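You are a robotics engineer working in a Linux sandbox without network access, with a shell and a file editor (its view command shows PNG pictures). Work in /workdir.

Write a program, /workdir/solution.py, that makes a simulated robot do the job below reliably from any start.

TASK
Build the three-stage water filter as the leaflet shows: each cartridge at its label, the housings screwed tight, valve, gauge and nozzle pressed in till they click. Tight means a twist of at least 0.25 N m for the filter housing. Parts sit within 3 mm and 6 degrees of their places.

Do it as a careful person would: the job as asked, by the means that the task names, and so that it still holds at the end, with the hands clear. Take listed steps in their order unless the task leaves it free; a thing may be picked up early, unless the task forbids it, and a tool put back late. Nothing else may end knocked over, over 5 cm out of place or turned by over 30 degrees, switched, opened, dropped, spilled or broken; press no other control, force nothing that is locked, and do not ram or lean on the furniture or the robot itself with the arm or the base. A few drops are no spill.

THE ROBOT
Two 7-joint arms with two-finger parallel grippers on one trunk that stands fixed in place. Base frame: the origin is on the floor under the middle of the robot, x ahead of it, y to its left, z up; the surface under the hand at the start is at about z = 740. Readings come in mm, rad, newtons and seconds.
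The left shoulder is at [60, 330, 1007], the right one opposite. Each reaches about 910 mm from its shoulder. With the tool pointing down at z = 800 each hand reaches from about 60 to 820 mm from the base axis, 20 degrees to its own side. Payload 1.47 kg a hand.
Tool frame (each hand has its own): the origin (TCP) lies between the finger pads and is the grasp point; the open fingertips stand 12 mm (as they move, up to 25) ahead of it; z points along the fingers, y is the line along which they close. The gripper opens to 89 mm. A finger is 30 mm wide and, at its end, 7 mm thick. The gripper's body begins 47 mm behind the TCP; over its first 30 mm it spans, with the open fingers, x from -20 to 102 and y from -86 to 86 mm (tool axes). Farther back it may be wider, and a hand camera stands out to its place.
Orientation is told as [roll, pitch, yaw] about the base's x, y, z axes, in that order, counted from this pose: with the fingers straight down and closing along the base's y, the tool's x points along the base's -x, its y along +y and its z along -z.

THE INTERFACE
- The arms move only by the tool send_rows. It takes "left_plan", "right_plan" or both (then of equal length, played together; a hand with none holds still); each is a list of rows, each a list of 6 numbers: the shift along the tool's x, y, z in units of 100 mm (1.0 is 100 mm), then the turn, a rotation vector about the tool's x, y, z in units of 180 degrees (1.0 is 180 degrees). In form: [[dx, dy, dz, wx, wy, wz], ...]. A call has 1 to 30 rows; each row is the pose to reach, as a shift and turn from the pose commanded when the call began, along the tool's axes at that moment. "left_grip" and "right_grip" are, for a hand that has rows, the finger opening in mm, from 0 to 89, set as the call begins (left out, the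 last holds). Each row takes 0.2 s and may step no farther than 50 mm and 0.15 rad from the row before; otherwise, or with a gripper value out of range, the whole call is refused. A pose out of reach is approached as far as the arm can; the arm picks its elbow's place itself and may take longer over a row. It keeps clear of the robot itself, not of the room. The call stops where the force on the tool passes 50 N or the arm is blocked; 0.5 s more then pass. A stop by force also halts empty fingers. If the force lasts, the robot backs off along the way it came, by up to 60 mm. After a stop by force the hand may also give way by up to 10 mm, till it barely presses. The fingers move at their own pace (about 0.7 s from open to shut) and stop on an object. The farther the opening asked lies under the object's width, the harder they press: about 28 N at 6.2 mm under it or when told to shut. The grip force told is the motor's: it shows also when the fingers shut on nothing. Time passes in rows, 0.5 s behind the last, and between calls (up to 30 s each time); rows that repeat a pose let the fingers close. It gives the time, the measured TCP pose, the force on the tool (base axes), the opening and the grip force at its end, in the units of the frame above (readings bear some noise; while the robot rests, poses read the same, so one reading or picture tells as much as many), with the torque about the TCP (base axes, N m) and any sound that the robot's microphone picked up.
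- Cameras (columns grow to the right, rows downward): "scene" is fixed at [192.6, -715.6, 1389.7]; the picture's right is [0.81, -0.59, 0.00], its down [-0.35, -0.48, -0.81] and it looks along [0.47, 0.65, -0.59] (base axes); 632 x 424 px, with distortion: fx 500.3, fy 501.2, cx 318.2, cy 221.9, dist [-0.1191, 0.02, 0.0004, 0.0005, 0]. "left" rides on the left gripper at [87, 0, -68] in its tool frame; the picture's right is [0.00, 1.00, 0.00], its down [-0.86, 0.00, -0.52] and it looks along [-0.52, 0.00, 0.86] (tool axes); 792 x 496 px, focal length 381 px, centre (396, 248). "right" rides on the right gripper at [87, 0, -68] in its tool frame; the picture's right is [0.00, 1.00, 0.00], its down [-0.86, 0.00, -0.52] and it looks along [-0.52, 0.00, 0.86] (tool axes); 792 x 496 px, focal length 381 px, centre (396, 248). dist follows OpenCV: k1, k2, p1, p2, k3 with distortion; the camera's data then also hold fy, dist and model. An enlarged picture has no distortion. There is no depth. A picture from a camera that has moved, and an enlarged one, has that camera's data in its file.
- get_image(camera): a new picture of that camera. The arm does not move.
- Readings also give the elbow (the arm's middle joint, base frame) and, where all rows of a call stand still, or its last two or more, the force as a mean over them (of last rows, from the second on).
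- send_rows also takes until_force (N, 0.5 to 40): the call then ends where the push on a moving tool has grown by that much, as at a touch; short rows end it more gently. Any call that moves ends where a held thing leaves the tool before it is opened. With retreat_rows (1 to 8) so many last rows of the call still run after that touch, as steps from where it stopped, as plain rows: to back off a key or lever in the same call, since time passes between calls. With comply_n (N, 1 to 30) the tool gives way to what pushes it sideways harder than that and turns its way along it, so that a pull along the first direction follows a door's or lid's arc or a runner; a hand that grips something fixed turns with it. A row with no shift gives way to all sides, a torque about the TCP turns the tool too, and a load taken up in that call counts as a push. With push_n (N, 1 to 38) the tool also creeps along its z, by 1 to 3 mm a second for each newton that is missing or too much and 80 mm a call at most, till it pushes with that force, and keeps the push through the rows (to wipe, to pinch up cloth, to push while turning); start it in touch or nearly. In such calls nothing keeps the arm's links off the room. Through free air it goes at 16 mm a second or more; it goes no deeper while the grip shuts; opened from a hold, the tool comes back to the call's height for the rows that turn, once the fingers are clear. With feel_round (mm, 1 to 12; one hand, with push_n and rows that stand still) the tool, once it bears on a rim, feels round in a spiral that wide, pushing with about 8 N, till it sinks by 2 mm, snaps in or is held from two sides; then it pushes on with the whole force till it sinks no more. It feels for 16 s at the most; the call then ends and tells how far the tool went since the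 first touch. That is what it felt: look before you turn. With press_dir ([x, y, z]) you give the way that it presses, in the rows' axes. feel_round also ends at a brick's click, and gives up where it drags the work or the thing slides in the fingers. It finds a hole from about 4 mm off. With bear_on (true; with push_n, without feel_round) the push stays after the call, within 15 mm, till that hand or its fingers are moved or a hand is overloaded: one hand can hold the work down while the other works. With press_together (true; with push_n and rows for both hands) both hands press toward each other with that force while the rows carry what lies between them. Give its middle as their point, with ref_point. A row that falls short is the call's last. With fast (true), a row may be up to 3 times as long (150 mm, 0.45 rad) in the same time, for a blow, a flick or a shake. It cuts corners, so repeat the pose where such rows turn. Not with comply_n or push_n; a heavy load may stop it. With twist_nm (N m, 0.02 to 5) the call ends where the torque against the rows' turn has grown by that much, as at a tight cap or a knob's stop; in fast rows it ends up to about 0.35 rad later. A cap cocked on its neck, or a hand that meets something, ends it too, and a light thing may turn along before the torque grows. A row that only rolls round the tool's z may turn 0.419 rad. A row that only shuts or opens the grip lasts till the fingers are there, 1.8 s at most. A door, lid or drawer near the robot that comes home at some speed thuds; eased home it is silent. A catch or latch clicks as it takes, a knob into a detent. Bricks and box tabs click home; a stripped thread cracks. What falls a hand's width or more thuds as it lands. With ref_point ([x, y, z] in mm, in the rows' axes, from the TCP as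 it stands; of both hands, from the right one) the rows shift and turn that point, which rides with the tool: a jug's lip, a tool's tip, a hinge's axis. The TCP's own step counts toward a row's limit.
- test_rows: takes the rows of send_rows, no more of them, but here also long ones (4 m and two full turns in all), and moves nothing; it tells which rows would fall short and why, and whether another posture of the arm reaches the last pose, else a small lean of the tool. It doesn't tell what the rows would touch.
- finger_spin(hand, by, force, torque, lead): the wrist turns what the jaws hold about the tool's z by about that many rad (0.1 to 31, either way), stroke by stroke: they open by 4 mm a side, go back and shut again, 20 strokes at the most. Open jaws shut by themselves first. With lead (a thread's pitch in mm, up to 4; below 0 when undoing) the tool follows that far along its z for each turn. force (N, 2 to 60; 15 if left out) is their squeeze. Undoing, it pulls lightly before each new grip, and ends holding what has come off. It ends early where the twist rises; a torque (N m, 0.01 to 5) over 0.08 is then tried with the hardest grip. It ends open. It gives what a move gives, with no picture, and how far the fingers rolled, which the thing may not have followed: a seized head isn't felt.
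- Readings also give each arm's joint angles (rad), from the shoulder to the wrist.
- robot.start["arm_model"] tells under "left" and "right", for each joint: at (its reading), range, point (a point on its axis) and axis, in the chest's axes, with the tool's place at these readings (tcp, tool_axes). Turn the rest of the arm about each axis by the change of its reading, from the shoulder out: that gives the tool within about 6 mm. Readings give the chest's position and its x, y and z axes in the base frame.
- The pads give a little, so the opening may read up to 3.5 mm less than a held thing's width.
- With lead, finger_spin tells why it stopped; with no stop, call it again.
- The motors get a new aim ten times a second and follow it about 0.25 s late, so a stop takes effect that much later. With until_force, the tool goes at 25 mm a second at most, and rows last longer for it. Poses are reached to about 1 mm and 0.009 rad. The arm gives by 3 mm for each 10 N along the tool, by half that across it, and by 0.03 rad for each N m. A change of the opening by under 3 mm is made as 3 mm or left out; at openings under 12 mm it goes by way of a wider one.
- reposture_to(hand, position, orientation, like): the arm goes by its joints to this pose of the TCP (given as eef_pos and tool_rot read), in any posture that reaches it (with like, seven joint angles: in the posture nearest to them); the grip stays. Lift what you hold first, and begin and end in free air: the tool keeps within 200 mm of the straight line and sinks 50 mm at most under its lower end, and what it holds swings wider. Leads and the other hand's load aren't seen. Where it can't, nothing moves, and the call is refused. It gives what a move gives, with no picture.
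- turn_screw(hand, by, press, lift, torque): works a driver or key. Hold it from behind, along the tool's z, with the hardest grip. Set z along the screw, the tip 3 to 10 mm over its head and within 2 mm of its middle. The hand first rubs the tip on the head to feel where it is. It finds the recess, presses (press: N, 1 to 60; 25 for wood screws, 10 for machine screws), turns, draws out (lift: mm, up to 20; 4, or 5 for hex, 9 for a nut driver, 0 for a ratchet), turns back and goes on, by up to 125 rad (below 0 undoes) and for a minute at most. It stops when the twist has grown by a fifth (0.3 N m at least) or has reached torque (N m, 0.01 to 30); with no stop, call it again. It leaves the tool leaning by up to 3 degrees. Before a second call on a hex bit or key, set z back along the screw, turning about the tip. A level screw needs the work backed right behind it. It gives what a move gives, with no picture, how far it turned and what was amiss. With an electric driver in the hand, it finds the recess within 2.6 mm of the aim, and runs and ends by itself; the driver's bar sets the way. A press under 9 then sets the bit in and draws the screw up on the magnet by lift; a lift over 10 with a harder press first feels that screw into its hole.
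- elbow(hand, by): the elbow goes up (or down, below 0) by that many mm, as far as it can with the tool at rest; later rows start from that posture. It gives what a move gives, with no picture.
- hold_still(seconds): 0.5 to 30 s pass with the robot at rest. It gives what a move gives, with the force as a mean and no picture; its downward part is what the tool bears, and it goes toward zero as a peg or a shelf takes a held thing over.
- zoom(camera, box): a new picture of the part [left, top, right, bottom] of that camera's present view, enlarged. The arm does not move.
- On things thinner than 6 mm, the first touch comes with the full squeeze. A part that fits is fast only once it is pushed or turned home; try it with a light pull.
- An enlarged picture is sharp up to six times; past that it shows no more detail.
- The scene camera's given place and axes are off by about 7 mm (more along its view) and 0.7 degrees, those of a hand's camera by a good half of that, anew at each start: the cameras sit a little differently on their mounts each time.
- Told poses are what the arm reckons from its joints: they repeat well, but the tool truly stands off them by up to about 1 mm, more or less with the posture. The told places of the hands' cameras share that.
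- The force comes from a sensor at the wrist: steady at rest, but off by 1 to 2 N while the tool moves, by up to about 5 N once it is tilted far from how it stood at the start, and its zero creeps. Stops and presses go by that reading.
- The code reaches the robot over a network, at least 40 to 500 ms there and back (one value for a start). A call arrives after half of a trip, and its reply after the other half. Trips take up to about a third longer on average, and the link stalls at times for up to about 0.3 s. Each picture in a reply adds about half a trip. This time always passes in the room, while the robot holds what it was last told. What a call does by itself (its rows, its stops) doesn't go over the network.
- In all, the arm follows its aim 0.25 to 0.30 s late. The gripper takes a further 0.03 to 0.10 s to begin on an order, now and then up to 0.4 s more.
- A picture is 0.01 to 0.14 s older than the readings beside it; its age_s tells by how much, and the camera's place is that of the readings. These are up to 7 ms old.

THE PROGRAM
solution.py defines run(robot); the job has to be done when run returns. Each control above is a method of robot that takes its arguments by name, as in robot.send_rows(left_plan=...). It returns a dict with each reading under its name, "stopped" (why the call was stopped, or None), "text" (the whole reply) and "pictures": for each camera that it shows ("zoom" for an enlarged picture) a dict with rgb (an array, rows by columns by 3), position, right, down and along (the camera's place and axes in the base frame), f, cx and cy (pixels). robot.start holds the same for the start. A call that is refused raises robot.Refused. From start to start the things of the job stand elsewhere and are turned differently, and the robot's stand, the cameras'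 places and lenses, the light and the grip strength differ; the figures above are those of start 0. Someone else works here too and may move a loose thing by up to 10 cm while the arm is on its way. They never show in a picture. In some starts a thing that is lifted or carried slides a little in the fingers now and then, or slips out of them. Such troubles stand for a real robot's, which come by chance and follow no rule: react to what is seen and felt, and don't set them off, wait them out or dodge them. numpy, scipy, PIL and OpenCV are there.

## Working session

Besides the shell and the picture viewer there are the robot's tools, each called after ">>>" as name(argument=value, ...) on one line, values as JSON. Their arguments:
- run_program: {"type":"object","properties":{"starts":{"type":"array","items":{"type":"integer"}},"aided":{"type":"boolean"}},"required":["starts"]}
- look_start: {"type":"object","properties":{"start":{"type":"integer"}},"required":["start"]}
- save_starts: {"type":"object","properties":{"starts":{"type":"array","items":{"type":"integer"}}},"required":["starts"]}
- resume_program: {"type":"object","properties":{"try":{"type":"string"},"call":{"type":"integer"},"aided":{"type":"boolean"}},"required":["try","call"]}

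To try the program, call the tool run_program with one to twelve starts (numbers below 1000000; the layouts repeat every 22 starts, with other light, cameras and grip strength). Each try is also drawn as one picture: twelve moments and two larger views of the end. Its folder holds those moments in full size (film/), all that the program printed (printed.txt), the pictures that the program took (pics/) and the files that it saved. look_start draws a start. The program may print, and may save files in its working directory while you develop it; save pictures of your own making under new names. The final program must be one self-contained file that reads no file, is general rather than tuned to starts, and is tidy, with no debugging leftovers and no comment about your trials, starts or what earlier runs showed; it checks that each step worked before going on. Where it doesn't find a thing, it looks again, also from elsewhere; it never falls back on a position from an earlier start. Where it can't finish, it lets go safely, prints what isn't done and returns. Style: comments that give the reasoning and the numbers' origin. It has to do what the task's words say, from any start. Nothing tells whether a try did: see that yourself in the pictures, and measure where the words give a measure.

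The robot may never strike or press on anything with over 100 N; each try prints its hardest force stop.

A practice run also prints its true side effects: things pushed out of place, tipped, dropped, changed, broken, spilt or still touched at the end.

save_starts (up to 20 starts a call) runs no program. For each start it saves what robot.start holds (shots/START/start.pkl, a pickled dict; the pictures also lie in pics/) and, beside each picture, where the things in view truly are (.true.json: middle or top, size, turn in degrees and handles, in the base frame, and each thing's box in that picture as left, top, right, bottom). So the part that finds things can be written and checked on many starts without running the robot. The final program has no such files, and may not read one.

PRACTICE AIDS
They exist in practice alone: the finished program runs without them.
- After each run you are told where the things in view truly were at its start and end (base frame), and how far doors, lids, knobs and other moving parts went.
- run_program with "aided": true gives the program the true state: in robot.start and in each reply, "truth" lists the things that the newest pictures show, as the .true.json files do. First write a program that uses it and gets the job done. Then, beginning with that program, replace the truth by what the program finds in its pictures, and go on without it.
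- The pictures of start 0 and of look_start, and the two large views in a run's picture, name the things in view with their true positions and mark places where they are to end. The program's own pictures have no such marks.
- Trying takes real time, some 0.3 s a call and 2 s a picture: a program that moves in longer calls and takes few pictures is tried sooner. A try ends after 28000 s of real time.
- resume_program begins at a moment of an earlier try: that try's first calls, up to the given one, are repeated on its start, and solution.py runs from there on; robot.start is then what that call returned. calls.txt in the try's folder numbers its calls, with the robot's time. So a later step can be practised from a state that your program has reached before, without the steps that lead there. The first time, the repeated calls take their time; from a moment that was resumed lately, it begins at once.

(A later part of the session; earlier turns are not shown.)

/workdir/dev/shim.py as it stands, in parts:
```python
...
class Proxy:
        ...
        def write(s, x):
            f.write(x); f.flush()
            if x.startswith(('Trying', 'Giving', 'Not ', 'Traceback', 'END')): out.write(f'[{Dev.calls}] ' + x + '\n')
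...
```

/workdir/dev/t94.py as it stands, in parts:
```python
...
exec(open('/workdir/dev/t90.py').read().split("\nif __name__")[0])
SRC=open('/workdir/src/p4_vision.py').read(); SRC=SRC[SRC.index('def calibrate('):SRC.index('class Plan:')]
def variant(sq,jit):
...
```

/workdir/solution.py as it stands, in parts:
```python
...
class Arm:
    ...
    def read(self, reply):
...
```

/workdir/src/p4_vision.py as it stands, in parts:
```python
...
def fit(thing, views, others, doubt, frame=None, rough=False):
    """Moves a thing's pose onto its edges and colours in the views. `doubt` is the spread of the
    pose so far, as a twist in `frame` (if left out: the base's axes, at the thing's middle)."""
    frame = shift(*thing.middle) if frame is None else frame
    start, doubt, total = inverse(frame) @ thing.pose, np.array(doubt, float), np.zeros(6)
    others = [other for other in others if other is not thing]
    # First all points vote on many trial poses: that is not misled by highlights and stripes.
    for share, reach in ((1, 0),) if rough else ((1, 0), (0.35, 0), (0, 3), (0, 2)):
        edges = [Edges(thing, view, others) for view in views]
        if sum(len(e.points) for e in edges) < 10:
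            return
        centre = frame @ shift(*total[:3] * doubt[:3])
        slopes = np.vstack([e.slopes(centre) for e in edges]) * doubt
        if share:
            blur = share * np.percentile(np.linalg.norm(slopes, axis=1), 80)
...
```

```bash
cd /workdir && sed -n 2280,2600p solution.py
```

```text
        loose = self.loose(place)
        thing = min(loose, key=lambda thing: getattr(self.direct(thing, place), "cost", DEAREST)) if len(loose) > 1 else loose[0]
        self.find_way(thing, place, self.room)
        return self.take(thing, lambda: self.direct(thing, place))

    # --- fitting it ---

    def mouth(self, place, view):
        """Where a part's lower end has to enter, as seen in the same picture as the part: so the
        errors of the arm and the camera cancel. A core tube may lean in its bore."""
        manifold = Thing(MANIFOLD, self.manifold.pose)
        fit(manifold, [view], [thing for thing in self.things if thing is not self.manifold], (0.8, 0.8, 0.5, 0, 0, 0))
        foot = manifold.pose @ inverse(self.manifold.pose) @ place.frame
        if place.kind in CARTRIDGES.values():
            tube = min(self.all_of(TUBE), key=lambda tube: apart(tube.pose, foot))
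            tube.pose = raised(foot, DECK)
            fit(tube, [view], self.things, (0.3, 0.3, 0.3, 0.015, 0.015, 0), raised(foot, BOSS_TOP - 7))
            return apply(tube.pose, (0, 0, place.entry - DECK)), foot[:3, 3]
        return apply(foot, (0, 0, place.entry)), foot[:3, 3]

    def aim(self, arm, place, felt):
        """Holds the load upright just over its place. Returns the stance, the mouth and the foot of that
        place, and the tool's pose for the load's lower end at the origin. The load is measured from
        24 mm up: lower down, the mouth's rim would be taken for its own."""
        thing = arm.load
        goals = place.goals
        for gap in (36, 16, 16) if thing.kind is RING else (24, 24, 24):
            stance = self.put(arm, goals, place.rise)
            self.go(arm, raised(stance.tool, place.entry - place.rest + gap), stance.joints)
            view = arm.picture()
            self.measure_load(arm, view, felt)
            if edge_share(thing, [view], self.things) < 0.18 or thing.kind is RING and tilt_of(thing.pose) > rad(25):
                raise Trouble(f"the {thing.kind.name} hangs askew")
            mouth, foot = self.mouth(place, view)
            held = self.present_grip(arm).held
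            now = arm.pose @ held
            goals = [(3 * twisted(spin, np.eye(4)), shift(*foot + place.rest * UP) @ upright(now) @ spin) for spin in ROUND]
            if gap < 36 and tilt_of(now) < rad(3) and np.linalg.norm((now[:3, 3] - mouth)[:2]) < 4:
                break
        tool = upright(now) @ inverse(held)
        arm.settle(shift(*mouth + 14 * UP) @ tool)  # still clear, if the load has slid since
        return stance, mouth, foot, tool

    def guide(self, arm, place):
        """Aims the load at its place, lowers it by feel, and lets it go."""
        thing, fitting = arm.load, place.kind in TOP_GRIPS
        for attempt in range(3):
            stance, mouth, foot, tool = self.aim(arm, place, attempt > 0)
            rest = foot + place.rest * UP
            if thing.kind is RING:
                # The inner finger comes to rest on the boss, and from there the ring falls round it.
                arm.touch(shift(*mouth - 3 * UP) @ tool, 2, 0.8)
                break
            # A fitting meets its seal 4 mm down. Other parts may seem up to 12 mm higher than they are, after a slide.
            aimed = mouth[2] - 3.5 if fitting else rest[2]
            self.lower(arm, aimed, [shift(*point) @ tool for point in (mouth - 5 * UP, rest - 4 * UP)])
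            entered = thing.pose[2, 3] < min(mouth[2] - 1.5, aimed + 12)
            if entered and fitting:
                # Only a push tells the seal, which yields, from the port's rim. The grip passes on some 22 N.
                self.push_past_seal(arm, rest, 18 + 4 * attempt)
                entered = thing.pose[2, 3] < mouth[2] - 6
            if entered:
                break
            # What holds it up is a rim, which tells how high its end truly is.
            rims = [mouth[2], foot[2] + BOSS_TOP] if thing.kind is HOUSING else [mouth[2]]
            rim = min(rims, key=lambda height: abs(height - thing.pose[2, 3]))
            arm.held = inverse(arm.pose) @ raised(thing.pose, rim - thing.pose[2, 3])
            arm.ascend(mouth[2] + 24 - rim, 8)
        else:
            raise Trouble(f"the {thing.kind.name} does not go into its place")
        arm.follow([raised(arm.aim, 0.5)])
        self.withdraw(stance)

    def insert(self, arm, place):
        """Puts the load into its place. That a round part is there is seen, or in doubt felt;
        a fitting is inspected before it is pressed."""
        thing, place.clicks = arm.load, self.clicks()
        try:
            self.guide(arm, place)
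            sure = thing.kind is HOUSING or abs(thing.pose[2, 3] - TABLE - place.rest) < 2.5
        except Mishap:  # what slips out on the last stretch may have fallen right into its place
            if np.linalg.norm((thing.pose - place.frame)[:2, 3]) > 10:
                raise
            self.free_hand(arm)
            sure = False
        thing.pose = raised(place.frame, place.rest)
        if thing.kind is RING:
            self.see_seated(thing, place, arm.picture())
        elif thing.kind not in TOP_GRIPS and not (sure and self.seen_at(thing, thing.pose, arm.picture()) > DOUBTFUL):
            self.feel_in_place(thing, place, place.rest)
        place.thing, thing.fitted = thing, True

    @staticmethod
    def lower(arm, height, way):
        """Lowers the load till it rests. Where a rim holds it up, the hand feels round for the hole:
        gently, or the part would swing in the fingers."""
        for tool in way:
            if arm.touch(tool, 3.5):
                break
        before = math.inf
        while height + 1.8 < arm.load.pose[2, 3] < before - 1.5:
            before = arm.load.pose[2, 3]
            arm.follow([arm.aim] * 2, push_n=5, feel_round=4, press_dir=(-arm.aim[2, :3]).tolist())
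            if arm.load.pose[2, 3] > height:
                arm.follow([raised(arm.aim, 1)])
                arm.touch(raised(arm.aim, height - 4 - arm.load.pose[2, 3]), 3.5)

    def push_past_seal(self, arm, foot, force):
        """Sets a fitting upright in the mouth of its port, and pushes it in so far that it stands alone."""
        held = arm.held
        self.measure_load(arm, arm.picture())
        if np.linalg.norm((arm.load.pose[:3, 3] - foot)[:2]) > 2:  # its end is in the port, so that match is wrong
            arm.held = held
        now = arm.pose @ arm.held
        if tilt_of(now) > rad(2):
            arm.line(shift(*foot[:2], now[2, 3] + 0.5) @ upright(now) @ inverse(arm.held), 1)
        arm.press(force, now[2, 3] - foot[2] - 1.2)

    def seen_at(self, thing, seat, view):
        """How well a picture bears out that a round part stands in some pose, give or take its play."""
        others, guess = [other for other in self.things if other is not thing], Thing(thing.kind, seat)
        fit(guess, [view], others, (0.8, 0.8, 1, 0.02, 0.02, 0), seat)
        return merit(guess, [view], others)

    def see_seated(self, ring, place, view):
        """Makes sure that a ring lies flat round its boss. Cocked, it has one side on the boss's top."""
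        others, seat = [other for other in self.things if other is not ring], raised(place.frame, place.home)
        cocked = [Thing(RING, seat @ way @ shift(3, 0, 7.5) @ turn(y=rad(16))) for way in ROUND[::3]]
        for guess in cocked:
            fit(guess, [view], others, (3, 3, 1, 0.06, 0.06, 0))
        guess, worth = max(cocked, key=lambda guess: merit(guess, [view], others)), self.seen_at(ring, seat, view)
        if merit(guess, [view], others) > max(worth + 0.03, SURE) and tilt_of(guess.pose) > rad(8):
            ring.pose = guess.pose
            raise Trouble("the seal ring lies cocked on its boss")
        if worth < 1.5 * SURE:  # its red shows well, so that a seated ring has 0.6
            raise Trouble("the seal ring is not at its place", ring)
        ring.pose = seat

    def feel_in_place(self, thing, place, highest):
        """Makes sure by touch that a part's foot is between its home and some height. A core tube is the
        highest thing at its boss, so for a cartridge the fingers come down on either side of it."""
        arm, foot = self.set_fingers_on(thing, 22 * (thing.kind in CARTRIDGES.values()))
        arm.ascend(HOVER)
        thing.pose = raised(place.frame, foot - TABLE)
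        if foot - TABLE < place.home - 5:  # with nothing there, the fingers go at least 7 mm lower
            raise Trouble(f"the {thing.kind.name} is not at its place", thing)
        if foot - TABLE > highest + 2.5:
            fit(thing, [arm.picture()], self.things, (3, 3, 0, 0, 0, 0))
            raise Trouble(f"the {thing.kind.name} is not down in its place")

    def tighten(self, place):
        """Screws a housing down on its ring, and feels that it is down. The thread's pitch is 3 mm, and it
        begins 7 mm up. A housing that went on askew may have slipped past it and turn freely: that one
        comes up at a light pull, and catches when it is lowered upright. A tight one is not gripped
        again, as the wrist might loosen it."""
        thing = place.thing
        stance = self.from_above(thing, 76, 62)  # 8 mm more than its width, as it may lean
        arm = stance.arm
        self.hover(stance, 40)
        self.reach_in(stance)
        for _ in range(4):
            tight = "torque" in arm.call("finger_spin", None, hand=arm.name, by=22, force=20, torque=TIGHT, lead=3)
            if tight:
                break
            start = arm.aim
            arm.grip(0)
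            if not arm.touch(raised(start, 16), 8):
                arm.touch(start, 3.5)
            arm.grip(stance.opening)
        self.withdraw(stance)
        self.feel_in_place(thing, place, place.home)
        if not tight:
            raise Trouble("the housing does not come tight")

    def inspect(self, place):
        """Finds how deep a fitting stands in its port, how it leans and which way it faces."""
        thing, middle = place.thing, apply(place.frame, (0, 0, 75))
        others = [other for other in self.things if other is not thing]
        views = self.look_round(self.working_arm(), middle, 230, 3)
        seat = raised(place.frame, place.rest)
        guesses = [Thing(thing.kind, raised(seat, height) @ spin) for height in (-4, 3)
                   for spin in (ROUND[::2] if thing.kind.one_sided else ROUND[:1])]
        # Few of its edges tell its turn, so one round is spent on that alone.
        for doubt, keep in (((0.4, 0.4, 2.5, 0.03, 0.03, 0.15), 4), ((0.3, 0.3, 1, 0.02, 0.02, 0.07), 3),
                            ((0, 0, 0, 0, 0, 0.15), 3), ((0.2, 0.2, 0.5, 0.01, 0.01, 0.03), 1)):
            for guess in guesses:
                fit(guess, views, others, doubt, seat, rough=keep > 3)
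            guesses = sorted(guesses, key=lambda guess: -merit(guess, views, others))[:keep]
        if merit(guesses[0], views, others) < DOUBTFUL:
            self.feel_in_place(thing, place, place.entry)
        thing.pose = guesses[0].pose
        # From the side its turn may be 8 degrees off; from above it is good to 2.
        true_turn(thing, self.look_down(middle, 170))

    def seat(self, place):
        """Turns a fitting the way the leaflet shows, and presses it home. That takes more than the
        grip can pass on, so the fingertips bear on the shoulder of valve or nozzle, or on the gauge's rim."""
        thing, pushes = place.thing, 0
        for attempt in range(9):
            self.inspect(place)
            error = wrap(yaw_of(place.frame) - yaw_of(thing.pose))
            height = thing.pose[2, 3] - TABLE
            # The gauge meets its catch only 1 mm over its home, so the height alone proves nothing.
            # Without a click, a part is home only if the hardest push has thrice failed to move it.
            home = height < place.home + SEALED if self.clicks() > place.clicks else height < place.home + SEALED / 2 and pushes > 2
            if home and abs(error) < rad(2 + attempt / 4):
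                return
            # Once it is home it turns hard, so a wide turn is checked before the push.
            push = not home and abs(error) < rad(20)
            error = np.clip(error, -2.4, 2.4)  # the wrist's range always has room for this much
            tips, width = TOP_GRIPS[thing.kind]
            stance = self.from_above(thing, tips, width, error)
            arm = stance.arm
            self.hover(stance, 45)
            self.reach_in(stance)
            self.close_on(arm, thing, inverse(stance.tool) @ thing.pose, width - 4, width + 4)
            goal = shift(*place.frame[:2, 3], TABLE + height) @ turn(z=yaw_of(thing.pose) + error) @ inverse(arm.held)
            arm.line(goal, 10, 0.02 if home else 0.12)
            arm.settle(goal)
            if push and thing.kind is not GAUGE:
                arm.press(HARDEST, 20)
            self.withdraw(stance)
            if push and thing.kind is GAUGE:
                arm, _ = self.set_fingers_on(thing, 26)
                arm.press(HARDEST - 3, 20)
                arm.ascend(20)
            pushes += push
        raise Trouble(f"the {thing.kind.name} does not go home")

    def fill(self, place):
        if not place.thing:
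            arm = next((arm for arm in self.arms if arm.load), None) or self.fetch(place)
            self.insert(arm, place)
        if place.kind is HOUSING:
            self.tighten(place)
        elif place.kind in TOP_GRIPS:
            self.seat(place)
        place.done = True

    # --- when something goes wrong ---

    def free_hand(self, arm):
        """Leaves an arm empty and above the things."""
        if arm.load and not arm.load.fitted:
            self.rise(arm)
            # If the fingers are in the way, it has to drop the last bit.
            self.set_down(arm, [(i + drop, raised(where, drop)) for i, poses in enumerate(self.table_poses(arm.load))
                                for where in poses for drop in (0, 12, 24, 48)])
        arm.load = None
        if apart(arm.pose, parking(arm)) > 20:
            arm.grip(arm.opening + 14)
            self.rise(arm)

    def recover(self):
        """Frees the hands, and looks where the trouble was. What has not turned up there may lie hidden by the manifold."""
        spot = self.working_arm().pose[:3, 3]
        if self.missing():
            spot = self.lost.pop() if self.lost else apply(self.manifold.pose, next(self.nooks))
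        for arm in self.arms:
            self.free_hand(arm)
        self.search_near(spot)
        for place, ring in itertools.product(self.places[:3], self.all_of(RING)):
            # A ring may have slipped round a boss by itself.
            if not place.thing and not ring.fitted and apart(ring.pose, raised(place.frame, place.home)) < 3.5:
                for view in self.look_round(self.nearest_arm(ring.middle), ring.middle, 180, 1):
                    self.see_seated(ring, place, view)
                    place.thing, ring.fitted = ring, True

    def persist(self, step, *arguments):
        """Does a step. After trouble it recovers and tries anew, in another way if the way may be to blame."""
        for arm in self.arms:
            arm.shunned.clear()
        for attempt in range(ATTEMPTS):
            self.stance = None
            try:
                if attempt and self.places:
                    self.recover()
                return step(*arguments)
            except Trouble as trouble:
                print(f"Trying again, as {trouble}.")
                if self.stance and not isinstance(trouble, Mishap):
                    self.stance.arm.shunned.append(self.stance.tool)
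                if trouble.lost:
                    self.forget(trouble.lost)
                    self.lost.append(trouble.lost.middle)
                    for place in self.places:
                        if place.thing is trouble.lost:
                            place.thing, place.done = None, False
        raise Trouble(f"{ATTEMPTS} attempts have failed")

    def build(self):
        self.lay_out(self.persist(self.survey))
        for place in self.places:
            if place is self.places[3]:
                self.persist(self.prepare)
            self.persist(self.fill, place)

    def leave(self):
        """Sets down whatever is still held, and takes the hands away."""
        for arm in self.arms:
            try:
                self.free_hand(arm)
                self.park(arm)
            except Trouble as trouble:
                print(f"The {arm.name} arm stays where it is, as {trouble}.")


def run(robot):
    job = Job(robot)
    try:
        job.build()
    except Exception as trouble:  # whatever the cause, the hands have to let go safely
        undone = [place.kind.name for place in job.places if not place.done] or ["all parts"]
        print(f"Giving up: {trouble}. Not fitted: {', '.join(undone)}.")
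    job.leave()
```

```bash
cd /workdir && cat dev/build.py | head -40 && tail -3 src/p1_geom.py src/p2*.py src/p3*.py | cat -A | cut -c1-120; ls src
```

```text
import sys,glob
a=dict(x.split('=') for x in sys.argv[1:] if '=' in x)
s=''.join(open(p).read() for p in sorted(glob.glob('/workdir/src/p*.py')))
if 'final' not in sys.argv:
    res=a.get('resume')
    if res and ':' in res:
        r,c=res.split(':'); res=glob.glob(f'/workdir/runs/{r}*/state{c}.pkl')[0]
    s+=f"\nRESUME={res!r}\nUNTIL={a.get('until',99)}\nDROPS={a.get('drops',0)}\nSEED={a.get('seed',0)}\nLATE={a.get('late',0)}\n"+open('/workdir/dev/shim.py').read()
    if 'exp' in a: s+=open(f"/workdir/dev/{a['exp']}.py").read()+"\nJob.build=experiment\n"
compile(s,'solution.py','exec'); open('/workdir/solution.py','w').write(s); print(len(s.split('\n')),'lines')
p1_geom.py
p2_models.py
p3_kin.py
p4_vision.py
p5_arm.py
p6_plan.py
p7_job.pytail: option used in invalid context -- 3
```

```bash
cd /workdir && cp -r src src_072 && python3 - <<'E'
import re,glob
p='src/p4_vision.py'
s=open(p).read()
s=s.replace('TRIALS','NUDGES').replace('many trial poses','many nearby poses')
s=re.sub(r'\btrials\b','nudges',s)
open(p,'w').write(s)
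for p in sorted(glob.glob('src/p*.py'))[:-1]:
    s=open(p).read().rstrip('\n')+'\n\n\n'
    open(p,'w').write(s)
for p in sorted(glob.glob('src/p*.py'))[1:]:
    s=open(p).read().lstrip('\n')
    open(p,'w').write(s)
E
python3 dev/build.py final && grep -n -i "trial\|nudges" solution.py; python3 - <<'E'
import ast,re,collections
s=open('/workdir/solution.py').read()
t=ast.parse(s)
names=collections.Counter(re.findall(r'[A-Za-z_]\w*',s))
defs=set()
for n in ast.walk(t):
    if isinstance(n,(ast.FunctionDef,ast.ClassDef)): defs.add(n.name)
    if isinstance(n,ast.Name) and isinstance(n.ctx,ast.Store): defs.add(n.id)
    if isinstance(n,ast.Attribute) and isinstance(n.ctx,ast.Store): defs.add(n.attr)
    if isinstance(n,(ast.Import,ast.ImportFrom)):
        for a in n.names: defs.add(a.asname or a.name)
print([d for d in defs if names[d]<2])
print(max(map(len,s.split('\n'))), re.findall(r'\n{4,}',s), 'open(' in s)
E
diff <(cat src_072/p*.py) solution.py
```

```text
2598 lines
596:NUDGES = np.random.default_rng(0).normal(size=(2500, 6)) * (np.arange(2500) > 0)[:, None]
798:            nudges = share * NUDGES[:700 if rough else None] * (doubt > 0)
800:            places = np.clip(np.rint(slopes[few] @ nudges.T).astype(int) + reach, 0, 2 * reach)
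802:                          colour_shares(thing, views, others, centre, nudges * doubt) + 0.05)
803:            total = total + nudges[(tally * (1 - 0.008 * ((total + nudges) ** 2).sum(1))).argmax()]
1969:        some room for the nudges that it gets when its parts are taken."""
[]
142 [] False
485a486,487
> 
> 
586a589
> 
593c596
< TRIALS = np.random.default_rng(0).normal(size=(2500, 6)) * (np.arange(2500) > 0)[:, None]
---
> NUDGES = np.random.default_rng(0).normal(size=(2500, 6)) * (np.arange(2500) > 0)[:, None]
782c785
<     # First all points vote on many trial poses: that is not misled by highlights and stripes.
---
>     # First all points vote on many nearby poses: that is not misled by highlights and stripes.
795c798
<             trials = share * TRIALS[:700 if rough else None] * (doubt > 0)
---
>             nudges = share * NUDGES[:700 if rough else None] * (doubt > 0)
797c800
<             places = np.clip(np.rint(slopes[few] @ trials.T).astype(int) + reach, 0, 2 * reach)
---
>             places = np.clip(np.rint(slopes[few] @ nudges.T).astype(int) + reach, 0, 2 * reach)
799,800c802,803
<                           colour_shares(thing, views, others, centre, trials * doubt) + 0.05)
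<             total = total + trials[(tally * (1 - 0.008 * ((total + trials) ** 2).sum(1))).argmax()]
---
>                           colour_shares(thing, views, others, centre, nudges * doubt) + 0.05)
>             total = total + nudges[(tally * (1 - 0.008 * ((total + nudges) ** 2).sum(1))).argmax()]
```

>>> run_program(starts=[6006,6007,6008,6009,6010])

```text
start 6006: the program ran to its end; ended at 1655 s after 783 calls; force stops 0; side effects: none; picture: runs/073_start6006/film.png
truly, at the start (base frame, mm): seal ring middle [507.0, -321.0, 760.0], turned -82.0 degrees; core tube middle [540.0, -414.0, 790.0], turned -103.0 degrees; sediment cartridge middle [763.0, 261.0, 776.0], turned -169.0 degrees; seal ring middle [596.0, -308.0, 760.0], turned -82.0 degrees; core tube middle [588.0, -425.0, 790.0], turned -103.0 degrees; carbon cartridge middle [810.0, 196.0, 776.0], turned -28.0 degrees; seal ring middle [685.0, -295.0, 760.0], turned -82.0 degrees; core tube middle [637.0, -436.0, 790.0], turned -103.0 degrees; resin cartridge middle [635.0, 271.0, 776.0], turned -55.0 degrees; filter housing middle [549.0, 388.0, 767.0], turned 31.0 degrees; filter housing middle [526.0, 243.0, 787.0], turned -114.0 degrees; filter housing middle [735.0, 376.0, 767.0], turned 156.0 degrees; inlet valve middle [786.0, 50.0, 748.0], turned 143.0 degrees; pressure gauge middle [884.0, -150.0, 762.0], turned -117.0 degrees; outlet nozzle middle [886.0, -254.0, 747.0], turned -96.0 degrees; seal holder middle [596.0, -308.0, 750.0], turned -82.0 degrees
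truly, at the end (base frame, mm): sediment cartridge middle [640.0, 56.0, 820.0], turned -138.0 degrees; seal ring middle [641.0, -30.0, 772.0], turned -70.0 degrees; carbon cartridge middle [640.0, -31.0, 820.0], turned -43.0 degrees; seal ring middle [640.0, 57.0, 772.0], turned -16.0 degrees; core tube middle [640.0, 58.0, 814.0], turned 150.0 degrees; resin cartridge middle [640.0, -119.0, 820.0], turned 19.0 degrees; filter housing middle [640.0, -30.0, 821.0], turned 42.0 degrees; filter housing middle [640.0, 58.0, 821.0], turned -45.0 degrees; filter housing middle [640.0, -118.0, 821.0], turned 27.0 degrees; inlet valve middle [608.0, 138.0, 804.0], turned -90.0 degrees; pressure gauge middle [672.0, 138.0, 794.0], turned -91.0 degrees; outlet nozzle middle [640.0, -208.0, 813.0], turned -90.0 degrees

start 6007: the program ran to its end; ended at 1780 s after 814 calls; force stops 0; side effects: none; picture: runs/073_start6007/film.png
truly, at the start (base frame, mm): seal ring middle [524.0, -221.0, 760.0], turned -88.0 degrees; core tube middle [571.0, -347.0, 790.0], turned -87.0 degrees; sediment cartridge middle [705.0, 317.0, 776.0], turned -119.0 degrees; seal ring middle [614.0, -218.0, 760.0], turned -88.0 degrees; core tube middle [621.0, -345.0, 790.0], turned -87.0 degrees; carbon cartridge middle [811.0, 265.0, 776.0], turned 126.0 degrees; seal ring middle [704.0, -216.0, 760.0], turned -88.0 degrees; core tube middle [671.0, -343.0, 790.0], turned -87.0 degrees; resin cartridge middle [543.0, 298.0, 776.0], turned -57.0 degrees; filter housing middle [435.0, 439.0, 767.0], turned 163.0 degrees; filter housing middle [586.0, 410.0, 767.0], turned -69.0 degrees; filter housing middle [719.0, 457.0, 767.0], turned 49.0 degrees; inlet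 valve middle [717.0, 92.0, 748.0], turned 155.0 degrees; pressure gauge middle [743.0, -99.0, 762.0], turned -7.0 degrees; outlet nozzle middle [835.0, -126.0, 747.0], turned -155.0 degrees; seal holder middle [614.0, -218.0, 750.0], turned -88.0 degrees
truly, at the end (base frame, mm): seal ring middle [641.0, 157.0, 772.0], turned -179.0 degrees; core tube middle [640.0, 158.0, 814.0], turned 150.0 degrees; sediment cartridge middle [640.0, 158.0, 820.0], turned -105.0 degrees; seal ring middle [639.0, 69.0, 772.0], turned -112.0 degrees; carbon cartridge middle [640.0, 70.0, 820.0], turned -10.0 degrees; seal ring middle [640.0, -18.0, 772.0], turned -128.0 degrees; resin cartridge middle [640.0, -19.0, 820.0], turned 66.0 degrees; filter housing middle [640.0, 70.0, 821.0], turned 12.0 degrees; filter housing middle [640.0, -18.0, 821.0], turned 42.0 degrees; filter housing middle [640.0, 158.0, 821.0], turned -108.0 degrees; inlet valve middle [608.0, 238.0, 804.0], turned -90.0 degrees; pressure gauge middle [672.0, 238.0, 794.0], turned -91.0 degrees; outlet nozzle middle [640.0, -108.0, 813.0], turned -90.0 degrees
Trying again, as the outlet nozzle left the fingers.

start 6008: the program ran to its end; ended at 1932 s after 898 calls; force stops 0; side effects: none; picture: runs/073_start6008/film.png
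truly, at the start (base frame, mm): seal ring middle [562.0, -432.0, 760.0], turned -90.0 degrees; core tube middle [576.0, -517.0, 790.0], turned -96.0 degrees; sediment cartridge middle [540.0, 161.0, 776.0], turned 23.0 degrees; seal ring middle [652.0, -432.0, 760.0], turned -90.0 degrees; core tube middle [625.0, -522.0, 790.0], turned -96.0 degrees; carbon cartridge middle [748.0, -48.0, 776.0], turned -9.0 degrees; seal ring middle [742.0, -432.0, 760.0], turned -90.0 degrees; core tube middle [675.0, -528.0, 790.0], turned -96.0 degrees; resin cartridge middle [514.0, 11.0, 776.0], turned -72.0 degrees; filter housing middle [427.0, 234.0, 767.0], turned -159.0 degrees; filter housing middle [575.0, 277.0, 787.0], turned -59.0 degrees; filter housing middle [693.0, 314.0, 767.0], turned 10.0 degrees; inlet valve middle [821.0, -168.0, 748.0], turned -1.0 degrees; pressure gauge middle [812.0, -221.0, 759.0], turned 106.0 degrees; outlet nozzle middle [842.0, -312.0, 747.0], turned 162.0 degrees
truly, at the end (base frame, mm): seal ring middle [641.0, -130.0, 772.0], turned -85.0 degrees; core tube middle [640.0, -42.0, 814.0], turned 105.0 degrees; sediment cartridge middle [640.0, -41.0, 820.0], turned 158.0 degrees; seal ring middle [641.0, -41.0, 772.0], turned -147.0 degrees; carbon cartridge middle [640.0, -130.0, 820.0], turned -9.0 degrees; resin cartridge middle [640.0, -218.0, 820.0], turned 1.0 degrees; filter housing middle [640.0, -130.0, 821.0], turned 118.0 degrees; filter housing middle [640.0, -42.0, 821.0], turned -121.0 degrees; filter housing middle [640.0, -218.0, 821.0], turned -171.0 degrees; inlet valve middle [608.0, 38.0, 804.0], turned -90.0 degrees; pressure gauge middle [672.0, 38.0, 794.0], turned -91.0 degrees; outlet nozzle middle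 [640.0, -308.0, 813.0], turned -91.0 degrees
Trying again, as the core tube seems not to be where it was.
Trying again, as the outlet nozzle does not keep still.
Trying again, as the filter housing left the fingers.
Trying again, as the filter housing seems not to be where it was.
Trying again, as the inlet valve left the fingers.

start 6009: the program ran to its end; ended at 2018 s after 917 calls; force stops 0; side effects: none; picture: runs/073_start6009/film.png
truly, at the start (base frame, mm): seal ring middle [548.0, -326.0, 760.0], turned -82.0 degrees; core tube middle [638.0, -432.0, 790.0], turned -89.0 degrees; sediment cartridge middle [645.0, 237.0, 776.0], turned -176.0 degrees; seal ring middle [637.0, -313.0, 760.0], turned -82.0 degrees; core tube middle [688.0, -431.0, 790.0], turned -89.0 degrees; carbon cartridge middle [761.0, 138.0, 776.0], turned 53.0 degrees; seal ring middle [726.0, -300.0, 760.0], turned -82.0 degrees; core tube middle [738.0, -431.0, 790.0], turned -89.0 degrees; resin cartridge middle [501.0, 201.0, 776.0], turned -12.0 degrees; filter housing middle [405.0, 348.0, 767.0], turned 99.0 degrees; filter housing middle [565.0, 320.0, 767.0], turned -117.0 degrees; filter housing middle [746.0, 331.0, 767.0], turned -11.0 degrees; inlet valve middle [763.0, 0.0, 748.0], turned 117.0 degrees; pressure gauge middle [728.0, -104.0, 762.0], turned 25.0 degrees; outlet nozzle middle [872.0, -213.0, 789.0], turned -164.0 degrees; seal holder middle [637.0, -313.0, 750.0], turned -82.0 degrees
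truly, at the end (base frame, mm): seal ring middle [639.0, -29.0, 772.0], turned 90.0 degrees; core tube middle [640.0, 58.0, 814.0], turned 165.0 degrees; sediment cartridge middle [641.0, 58.0, 820.0], turned -10.0 degrees; seal ring middle [640.0, 57.0, 772.0], turned -30.0 degrees; carbon cartridge middle [639.0, -30.0, 820.0], turned 39.0 degrees; resin cartridge middle [640.0, -118.0, 820.0], turned -42.0 degrees; filter housing middle [640.0, -30.0, 821.0], turned 42.0 degrees; filter housing middle [640.0, 58.0, 821.0], turned 59.0 degrees; filter housing middle [640.0, -118.0, 821.0], turned 18.0 degrees; inlet valve middle [608.0, 138.0, 804.0], turned -90.0 degrees; pressure gauge middle [672.0, 138.0, 794.0], turned -90.0 degrees; outlet nozzle middle [640.0, -208.0, 813.0], turned -91.0 degrees
Trying again, as the fingers did not close on the seal ring.
Trying again, as the fingers did not close on the seal ring.

start 6010: the program ran to its end; ended at 1957 s after 923 calls; force stops 1, the hardest at 50 N; side effects: none; picture: runs/073_start6010/film.png
truly, at the start (base frame, mm): seal ring middle [502.0, -290.0, 760.0], turned -96.0 degrees; core tube middle [525.0, -428.0, 790.0], turned -72.0 degrees; sediment cartridge middle [617.0, 309.0, 776.0], turned -162.0 degrees; seal ring middle [591.0, -300.0, 760.0], turned -96.0 degrees; core tube middle [573.0, -413.0, 790.0], turned -72.0 degrees; carbon cartridge middle [796.0, 286.0, 776.0], turned 15.0 degrees; seal ring middle [681.0, -309.0, 760.0], turned -96.0 degrees; core tube middle [620.0, -398.0, 790.0], turned -72.0 degrees; resin cartridge middle [575.0, 231.0, 776.0], turned 172.0 degrees; filter housing middle [516.0, 362.0, 767.0], turned -63.0 degrees;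 filter housing middle [593.0, 453.0, 767.0], turned -27.0 degrees; filter housing middle [692.0, 425.0, 767.0], turned 43.0 degrees; inlet valve middle [773.0, 24.0, 748.0], turned -120.0 degrees; pressure gauge middle [731.0, -168.0, 762.0], turned 79.0 degrees; outlet nozzle middle [904.0, -148.0, 747.0], turned 27.0 degrees; seal holder middle [591.0, -300.0, 750.0], turned -96.0 degrees
truly, at the end (base frame, mm): seal ring middle [641.0, 58.0, 772.0], turned -38.0 degrees; core tube middle [640.0, 58.0, 814.0], turned 178.0 degrees; sediment cartridge middle [640.0, 58.0, 820.0], turned 147.0 degrees; seal ring middle [641.0, -30.0, 772.0], turned -88.0 degrees; carbon cartridge middle [640.0, -30.0, 820.0], turned -15.0 degrees; resin cartridge middle [640.0, -118.0, 820.0], turned -52.0 degrees; filter housing middle [640.0, -30.0, 821.0], turned 14.0 degrees; filter housing middle [640.0, -118.0, 821.0], turned 26.0 degrees; filter housing middle [640.0, 58.0, 821.0], turned -114.0 degrees; inlet valve middle [608.0, 138.0, 804.0], turned -89.0 degrees; pressure gauge middle [672.0, 138.0, 794.0], turned -90.0 degrees; outlet nozzle middle [640.0, -209.0, 813.0], turned -90.0 degrees
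Trying again, as the outlet nozzle has rolled away.
Trying again, as the fingers did not close on the sediment cartridge.
Trying again, as the filter housing does not go into its place.
Trying again, as the inlet valve is held so that it can't be set down.
```

View /workdir/runs/073_start6010/film.png

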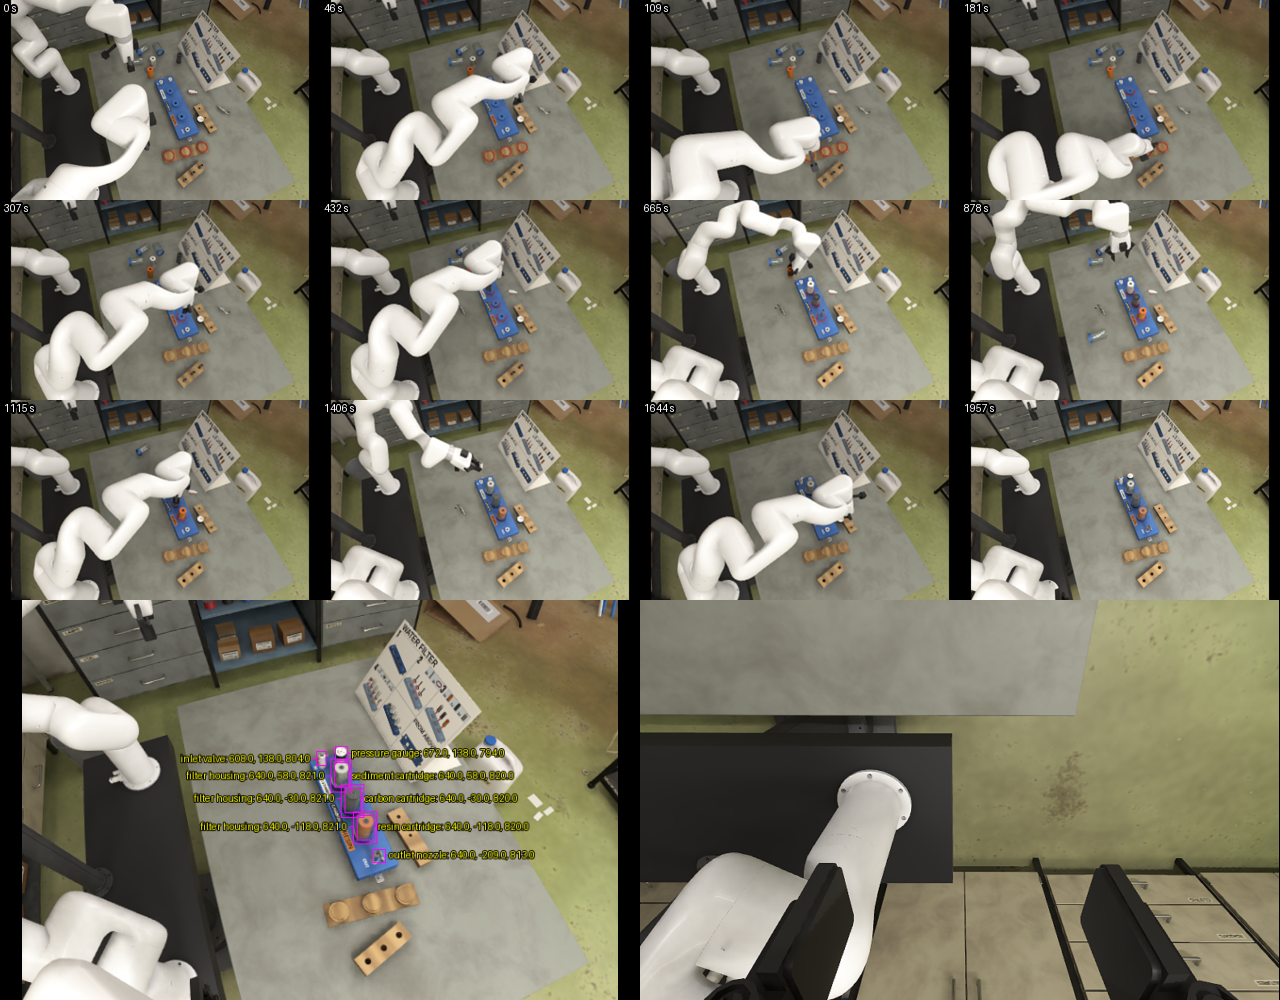

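```bash
cd /workdir; for r in runs/073_*; do echo $r; cat $r/printed.txt; grep -c -i "thud" $r/calls.txt; done; head -5 runs/073_start6010/calls.txt | cut -c1-300
```

```text
runs/073_start6006
0
runs/073_start6007
Trying again, as the outlet nozzle left the fingers.
0
runs/073_start6008
Trying again, as the core tube seems not to be where it was.
Trying again, as the outlet nozzle does not keep still.
Trying again, as the filter housing left the fingers.
Trying again, as the filter housing seems not to be where it was.
Trying again, as the inlet valve left the fingers.
0
runs/073_start6009
Trying again, as the fingers did not close on the seal ring.
Trying again, as the fingers did not close on the seal ring.
0
runs/073_start6010
Trying again, as the outlet nozzle has rolled away.
Trying again, as the fingers did not close on the sediment cartridge.
Trying again, as the filter housing does not go into its place.
Trying again, as the inlet valve is held so that it can't be set down.
0
1 1.4 s send_rows
2 2.9 s send_rows
3 4.6 s reposture_to
4 6.2 s reposture_to
5 7.7 s reposture_to
```

>>> run_program(starts=[6011,6012,6013,6014,6015,6016])

```text
start 6011: the program ran to its end; ended at 1881 s after 845 calls; force stops 0; side effects: none; picture: runs/074_start6011/film.png
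truly, at the start (base frame, mm): seal ring middle [590.0, -299.0, 760.0], turned -86.0 degrees; core tube middle [634.0, -397.0, 790.0], turned -108.0 degrees; sediment cartridge middle [748.0, 253.0, 776.0], turned -91.0 degrees; seal ring middle [680.0, -293.0, 760.0], turned -86.0 degrees; core tube middle [681.0, -413.0, 790.0], turned -108.0 degrees; carbon cartridge middle [756.0, 163.0, 776.0], turned 64.0 degrees; seal ring middle [770.0, -287.0, 760.0], turned -86.0 degrees; core tube middle [729.0, -428.0, 790.0], turned -108.0 degrees; resin cartridge middle [476.0, 248.0, 776.0], turned 47.0 degrees; filter housing middle [495.0, 377.0, 767.0], turned 124.0 degrees; filter housing middle [617.0, 397.0, 767.0], turned -92.0 degrees; filter housing middle [819.0, 465.0, 767.0], turned 86.0 degrees; inlet valve middle [729.0, -42.0, 748.0], turned -28.0 degrees; pressure gauge middle [829.0, -174.0, 762.0], turned -22.0 degrees; outlet nozzle middle [733.0, -196.0, 747.0], turned -20.0 degrees; seal holder middle [680.0, -293.0, 750.0], turned -86.0 degrees
truly, at the end (base frame, mm): sediment cartridge middle [641.0, 57.0, 820.0], turned -61.0 degrees; core tube middle [640.0, -118.0, 814.0], turned -180.0 degrees; carbon cartridge middle [640.0, -30.0, 820.0], turned -11.0 degrees; seal ring middle [640.0, -119.0, 772.0], turned 43.0 degrees; resin cartridge middle [640.0, -118.0, 820.0], turned 61.0 degrees; filter housing middle [640.0, -118.0, 821.0], turned -12.0 degrees; filter housing middle [640.0, 58.0, 821.0], turned -19.0 degrees; filter housing middle [640.0, -30.0, 821.0], turned 42.0 degrees; inlet valve middle [608.0, 138.0, 804.0], turned -90.0 degrees; pressure gauge middle [672.0, 138.0, 794.0], turned -91.0 degrees; outlet nozzle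 middle [640.0, -208.0, 813.0], turned -88.0 degrees

start 6012: the program ran to its end; ended at 2164 s after 929 calls; force stops 0; side effects: none; picture: runs/074_start6012/film.png
truly, at the start (base frame, mm): seal ring middle [510.0, -369.0, 760.0], turned -88.0 degrees; core tube middle [685.0, -469.0, 790.0], turned -122.0 degrees; sediment cartridge middle [743.0, 202.0, 776.0], turned 95.0 degrees; seal ring middle [600.0, -365.0, 760.0], turned -88.0 degrees; core tube middle [728.0, -495.0, 790.0], turned -122.0 degrees; carbon cartridge middle [742.0, 107.0, 776.0], turned 166.0 degrees; seal ring middle [690.0, -362.0, 760.0], turned -88.0 degrees; core tube middle [770.0, -522.0, 790.0], turned -122.0 degrees; resin cartridge middle [490.0, 117.0, 776.0], turned -117.0 degrees; filter housing middle [519.0, 351.0, 767.0], turned 32.0 degrees; filter housing middle [634.0, 308.0, 767.0], turned 38.0 degrees; filter housing middle [725.0, 352.0, 767.0], turned -168.0 degrees; inlet valve middle [859.0, -177.0, 748.0], turned 28.0 degrees; pressure gauge middle [742.0, -147.0, 762.0], turned -137.0 degrees; outlet nozzle middle [690.0, -318.0, 751.0], turned -125.0 degrees
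truly, at the end (base frame, mm): seal ring middle [640.0, -80.0, 772.0], turned -104.0 degrees; core tube middle [640.0, -168.0, 814.0], turned 76.0 degrees; sediment cartridge middle [640.0, 8.0, 820.0], turned 80.0 degrees; seal ring middle [640.0, -168.0, 772.0], turned -15.0 degrees; carbon cartridge middle [640.0, -80.0, 820.0], turned 151.0 degrees; seal ring middle [640.0, 7.0, 772.0], turned -5.0 degrees; resin cartridge middle [640.0, -168.0, 820.0], turned -101.0 degrees; filter housing middle [640.0, 8.0, 821.0], turned -6.0 degrees; filter housing middle [640.0, -168.0, 821.0], turned -64.0 degrees; filter housing middle [640.0, -80.0, 821.0], turned 9.0 degrees; inlet valve middle [608.0, 88.0, 804.0], turned -90.0 degrees; pressure gauge middle [672.0, 88.0, 794.0], turned -90.0 degrees; outlet nozzle middle [640.0, -258.0, 813.0], turned -90.0 degrees
Trying again, as the fingers did not close on the seal ring.
Trying again, as the outlet nozzle seems not to be where it was.
Trying again, as the fingers did not close on the seal ring.
Trying again, as the seal ring has rolled away.
Trying again, as the outlet nozzle left the fingers.
Trying again, as the left arm falls short of its goal.

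start 6013: the program ran to its end; ended at 1689 s after 816 calls; force stops 0; side effects: none; picture: runs/074_start6013/film.png
truly, at the start (base frame, mm): seal ring middle [532.0, -409.0, 760.0], turned -89.0 degrees; core tube middle [498.0, -494.0, 790.0], turned -94.0 degrees; sediment cartridge middle [529.0, 112.0, 776.0], turned 152.0 degrees; seal ring middle [622.0, -407.0, 760.0], turned -89.0 degrees; core tube middle [548.0, -497.0, 790.0], turned -94.0 degrees; carbon cartridge middle [801.0, 56.0, 776.0], turned 50.0 degrees; seal ring middle [712.0, -405.0, 760.0], turned -89.0 degrees; core tube middle [598.0, -501.0, 790.0], turned -94.0 degrees; resin cartridge middle [370.0, 49.0, 776.0], turned -98.0 degrees; filter housing middle [433.0, 232.0, 767.0], turned 79.0 degrees; filter housing middle [602.0, 230.0, 767.0], turned -114.0 degrees; filter housing middle [739.0, 240.0, 767.0], turned -12.0 degrees; inlet valve middle [855.0, -232.0, 748.0], turned 38.0 degrees; pressure gauge middle [728.0, -214.0, 758.0], turned -109.0 degrees; outlet nozzle middle [881.0, -362.0, 747.0], turned -66.0 degrees; tube block middle [548.0, -497.0, 755.0], turned -94.0 degrees
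truly, at the end (base frame, mm): sediment cartridge middle [640.0, -42.0, 820.0], turned 137.0 degrees; seal ring middle [639.0, -42.0, 772.0], turned 117.0 degrees; core tube middle [640.0, -42.0, 814.0], turned 105.0 degrees; seal ring middle [639.0, -130.0, 772.0], turned -76.0 degrees; resin cartridge middle [639.0, -218.0, 820.0], turned -127.0 degrees; filter housing middle [640.0, -130.0, 821.0], turned 12.0 degrees; filter housing middle [640.0, -42.0, 821.0], turned -107.0 degrees; filter housing middle [640.0, -218.0, 821.0], turned -3.0 degrees; inlet valve middle [608.0, 38.0, 804.0], turned -90.0 degrees; pressure gauge middle [672.0, 38.0, 794.0], turned -91.0 degrees; outlet nozzle middle [640.0, -309.0, 813.0], turned -91.0 degrees

start 6014: the program ran to its end; ended at 2053 s after 942 calls; force stops 1, the hardest at 50 N; side effects: none; picture: runs/074_start6014/film.png
truly, at the start (base frame, mm): seal ring middle [797.0, -77.0, 760.0], turned 74.0 degrees; core tube middle [749.0, 104.0, 790.0], turned 95.0 degrees; sediment cartridge middle [726.0, -552.0, 776.0], turned 112.0 degrees; seal ring middle [710.0, -52.0, 760.0], turned 74.0 degrees; core tube middle [699.0, 100.0, 790.0], turned 95.0 degrees; carbon cartridge middle [499.0, -551.0, 776.0], turned 17.0 degrees; seal ring middle [624.0, -28.0, 760.0], turned 74.0 degrees; core tube middle [649.0, 95.0, 790.0], turned 95.0 degrees; resin cartridge middle [841.0, -512.0, 776.0], turned 43.0 degrees; filter housing middle [596.0, -680.0, 767.0], turned -14.0 degrees; filter housing middle [728.0, -709.0, 767.0], turned -65.0 degrees; filter housing middle [575.0, -807.0, 767.0], turned -117.0 degrees; inlet valve middle [352.0, -304.0, 748.0], turned -98.0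 degrees; pressure gauge middle [387.0, -205.0, 762.0], turned 8.0 degrees; outlet nozzle middle [318.0, -178.0, 747.0], turned 172.0 degrees; leaflet middle [347.0, -555.0, 873.0], turned 94.0 degrees
truly, at the end (base frame, mm): seal ring middle [610.0, -231.0, 772.0], turned 32.0 degrees; core tube middle [610.0, -232.0, 814.0], turned 60.0 degrees; sediment cartridge middle [610.0, -408.0, 820.0], turned -38.0 degrees; seal ring middle [610.0, -321.0, 772.0], turned 172.0 degrees; core tube middle [610.0, -320.0, 814.0], turned -165.0 degrees; carbon cartridge middle [610.0, -319.0, 820.0], turned 136.0 degrees; resin cartridge middle [610.0, -232.0, 820.0], turned -61.0 degrees; filter housing middle [610.0, -408.0, 821.0], turned 99.0 degrees; filter housing middle [610.0, -232.0, 821.0], turned -67.0 degrees; filter housing middle [610.0, -320.0, 821.0], turned -131.0 degrees; inlet valve middle [642.0, -488.0, 804.0], turned 89.0 degrees; pressure gauge middle [578.0, -488.0, 794.0], turned 89.0 degrees; outlet nozzle middle [610.0, -141.0, 813.0], turned 89.0 degrees; leaflet middle [347.0, -555.0, 873.0], turned 94.0 degrees
Trying again, as the left arm falls short of its goal.
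Trying again, as the leaflet seems not to be where it was.

start 6015: the program ran to its end; ended at 1792 s after 866 calls; force stops 0; side effects: none; picture: runs/074_start6015/film.png
truly, at the start (base frame, mm): seal ring middle [553.0, -338.0, 760.0], turned -79.0 degrees; core tube middle [543.0, -438.0, 790.0], turned -84.0 degrees; sediment cartridge middle [649.0, 309.0, 776.0], turned 40.0 degrees; seal ring middle [642.0, -321.0, 760.0], turned -79.0 degrees; core tube middle [593.0, -433.0, 790.0], turned -84.0 degrees; carbon cartridge middle [747.0, 282.0, 776.0], turned -45.0 degrees; seal ring middle [730.0, -304.0, 760.0], turned -79.0 degrees; core tube middle [642.0, -428.0, 790.0], turned -84.0 degrees; resin cartridge middle [622.0, 238.0, 776.0], turned -111.0 degrees; filter housing middle [551.0, 338.0, 767.0], turned -31.0 degrees; filter housing middle [701.0, 400.0, 767.0], turned 57.0 degrees; filter housing middle [794.0, 458.0, 767.0], turned 37.0 degrees; inlet valve middle [785.0, 9.0, 748.0], turned -30.0 degrees; pressure gauge middle [871.0, -108.0, 762.0], turned -159.0 degrees; outlet nozzle middle [858.0, -220.0, 747.0], turned -86.0 degrees; seal holder middle [642.0, -321.0, 750.0], turned -79.0 degrees
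truly, at the end (base frame, mm): seal ring middle [641.0, -30.0, 772.0], turned -120.0 degrees; sediment cartridge middle [641.0, 58.0, 820.0], turned 10.0 degrees; seal ring middle [640.0, -118.0, 772.0], turned -60.0 degrees; carbon cartridge middle [640.0, -30.0, 820.0], turned -75.0 degrees; seal ring middle [640.0, 58.0, 772.0], turned -47.0 degrees; core tube middle [640.0, 58.0, 814.0], turned 165.0 degrees; resin cartridge middle [640.0, -117.0, 820.0], turned 30.0 degrees; filter housing middle [640.0, -30.0, 821.0], turned 10.0 degrees; filter housing middle [640.0, 58.0, 821.0], turned -16.0 degrees; filter housing middle [640.0, -118.0, 821.0], turned 28.0 degrees; inlet valve middle [608.0, 138.0, 804.0], turned -90.0 degrees; pressure gauge middle [672.0, 138.0, 794.0], turned -91.0 degrees; outlet nozzle middle [640.0, -208.0, 813.0], turned -91.0 degrees
Trying again, as the fingers did not close on the seal ring.
Trying again, as the fingers did not close on the seal ring.
Trying again, as the fingers did not close on the seal ring.
Trying again, as the resin cartridge left the fingers.

start 6016: the program ran to its end; ended at 1915 s after 836 calls; force stops 0; side effects: none; picture: runs/074_start6016/film.png
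truly, at the start (base frame, mm): seal ring middle [557.0, -302.0, 760.0], turned -98.0 degrees; core tube middle [495.0, -453.0, 790.0], turned -67.0 degrees; sediment cartridge middle [624.0, 291.0, 776.0], turned 37.0 degrees; seal ring middle [646.0, -314.0, 760.0], turned -98.0 degrees; core tube middle [541.0, -434.0, 790.0], turned -67.0 degrees; carbon cartridge middle [768.0, 238.0, 776.0], turned -62.0 degrees; seal ring middle [736.0, -326.0, 760.0], turned -98.0 degrees; core tube middle [587.0, -415.0, 790.0], turned -67.0 degrees; resin cartridge middle [437.0, 201.0, 776.0], turned -179.0 degrees; filter housing middle [385.0, 271.0, 767.0], turned -43.0 degrees; filter housing middle [595.0, 461.0, 767.0], turned 42.0 degrees; filter housing middle [704.0, 389.0, 767.0], turned -58.0 degrees; inlet valve middle [803.0, -75.0, 753.0], turned -93.0 degrees; pressure gauge middle [871.0, -113.0, 762.0], turned 8.0 degrees; outlet nozzle middle [767.0, -215.0, 747.0], turned 93.0 degrees; tube block middle [541.0, -434.0, 755.0], turned -67.0 degrees
truly, at the end (base frame, mm): sediment cartridge middle [640.0, 56.0, 820.0], turned -23.0 degrees; seal ring middle [640.0, -31.0, 772.0], turned -144.0 degrees; carbon cartridge middle [640.0, -31.0, 820.0], turned -152.0 degrees; seal ring middle [639.0, 58.0, 772.0], turned -85.0 degrees; core tube middle [640.0, 58.0, 814.0], turned -180.0 degrees; resin cartridge middle [640.0, -118.0, 820.0], turned -30.0 degrees; filter housing middle [640.0, -30.0, 821.0], turned 28.0 degrees; filter housing middle [640.0, 58.0, 821.0], turned -122.0 degrees; filter housing middle [640.0, -118.0, 821.0], turned 13.0 degrees; inlet valve middle [608.0, 138.0, 804.0], turned -91.0 degrees; pressure gauge middle [672.0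, 138.0, 794.0], turned -90.0 degrees; outlet nozzle middle [640.0, -208.0, 813.0], turned -89.0 degrees
Trying again, as the outlet nozzle left the fingers.
```

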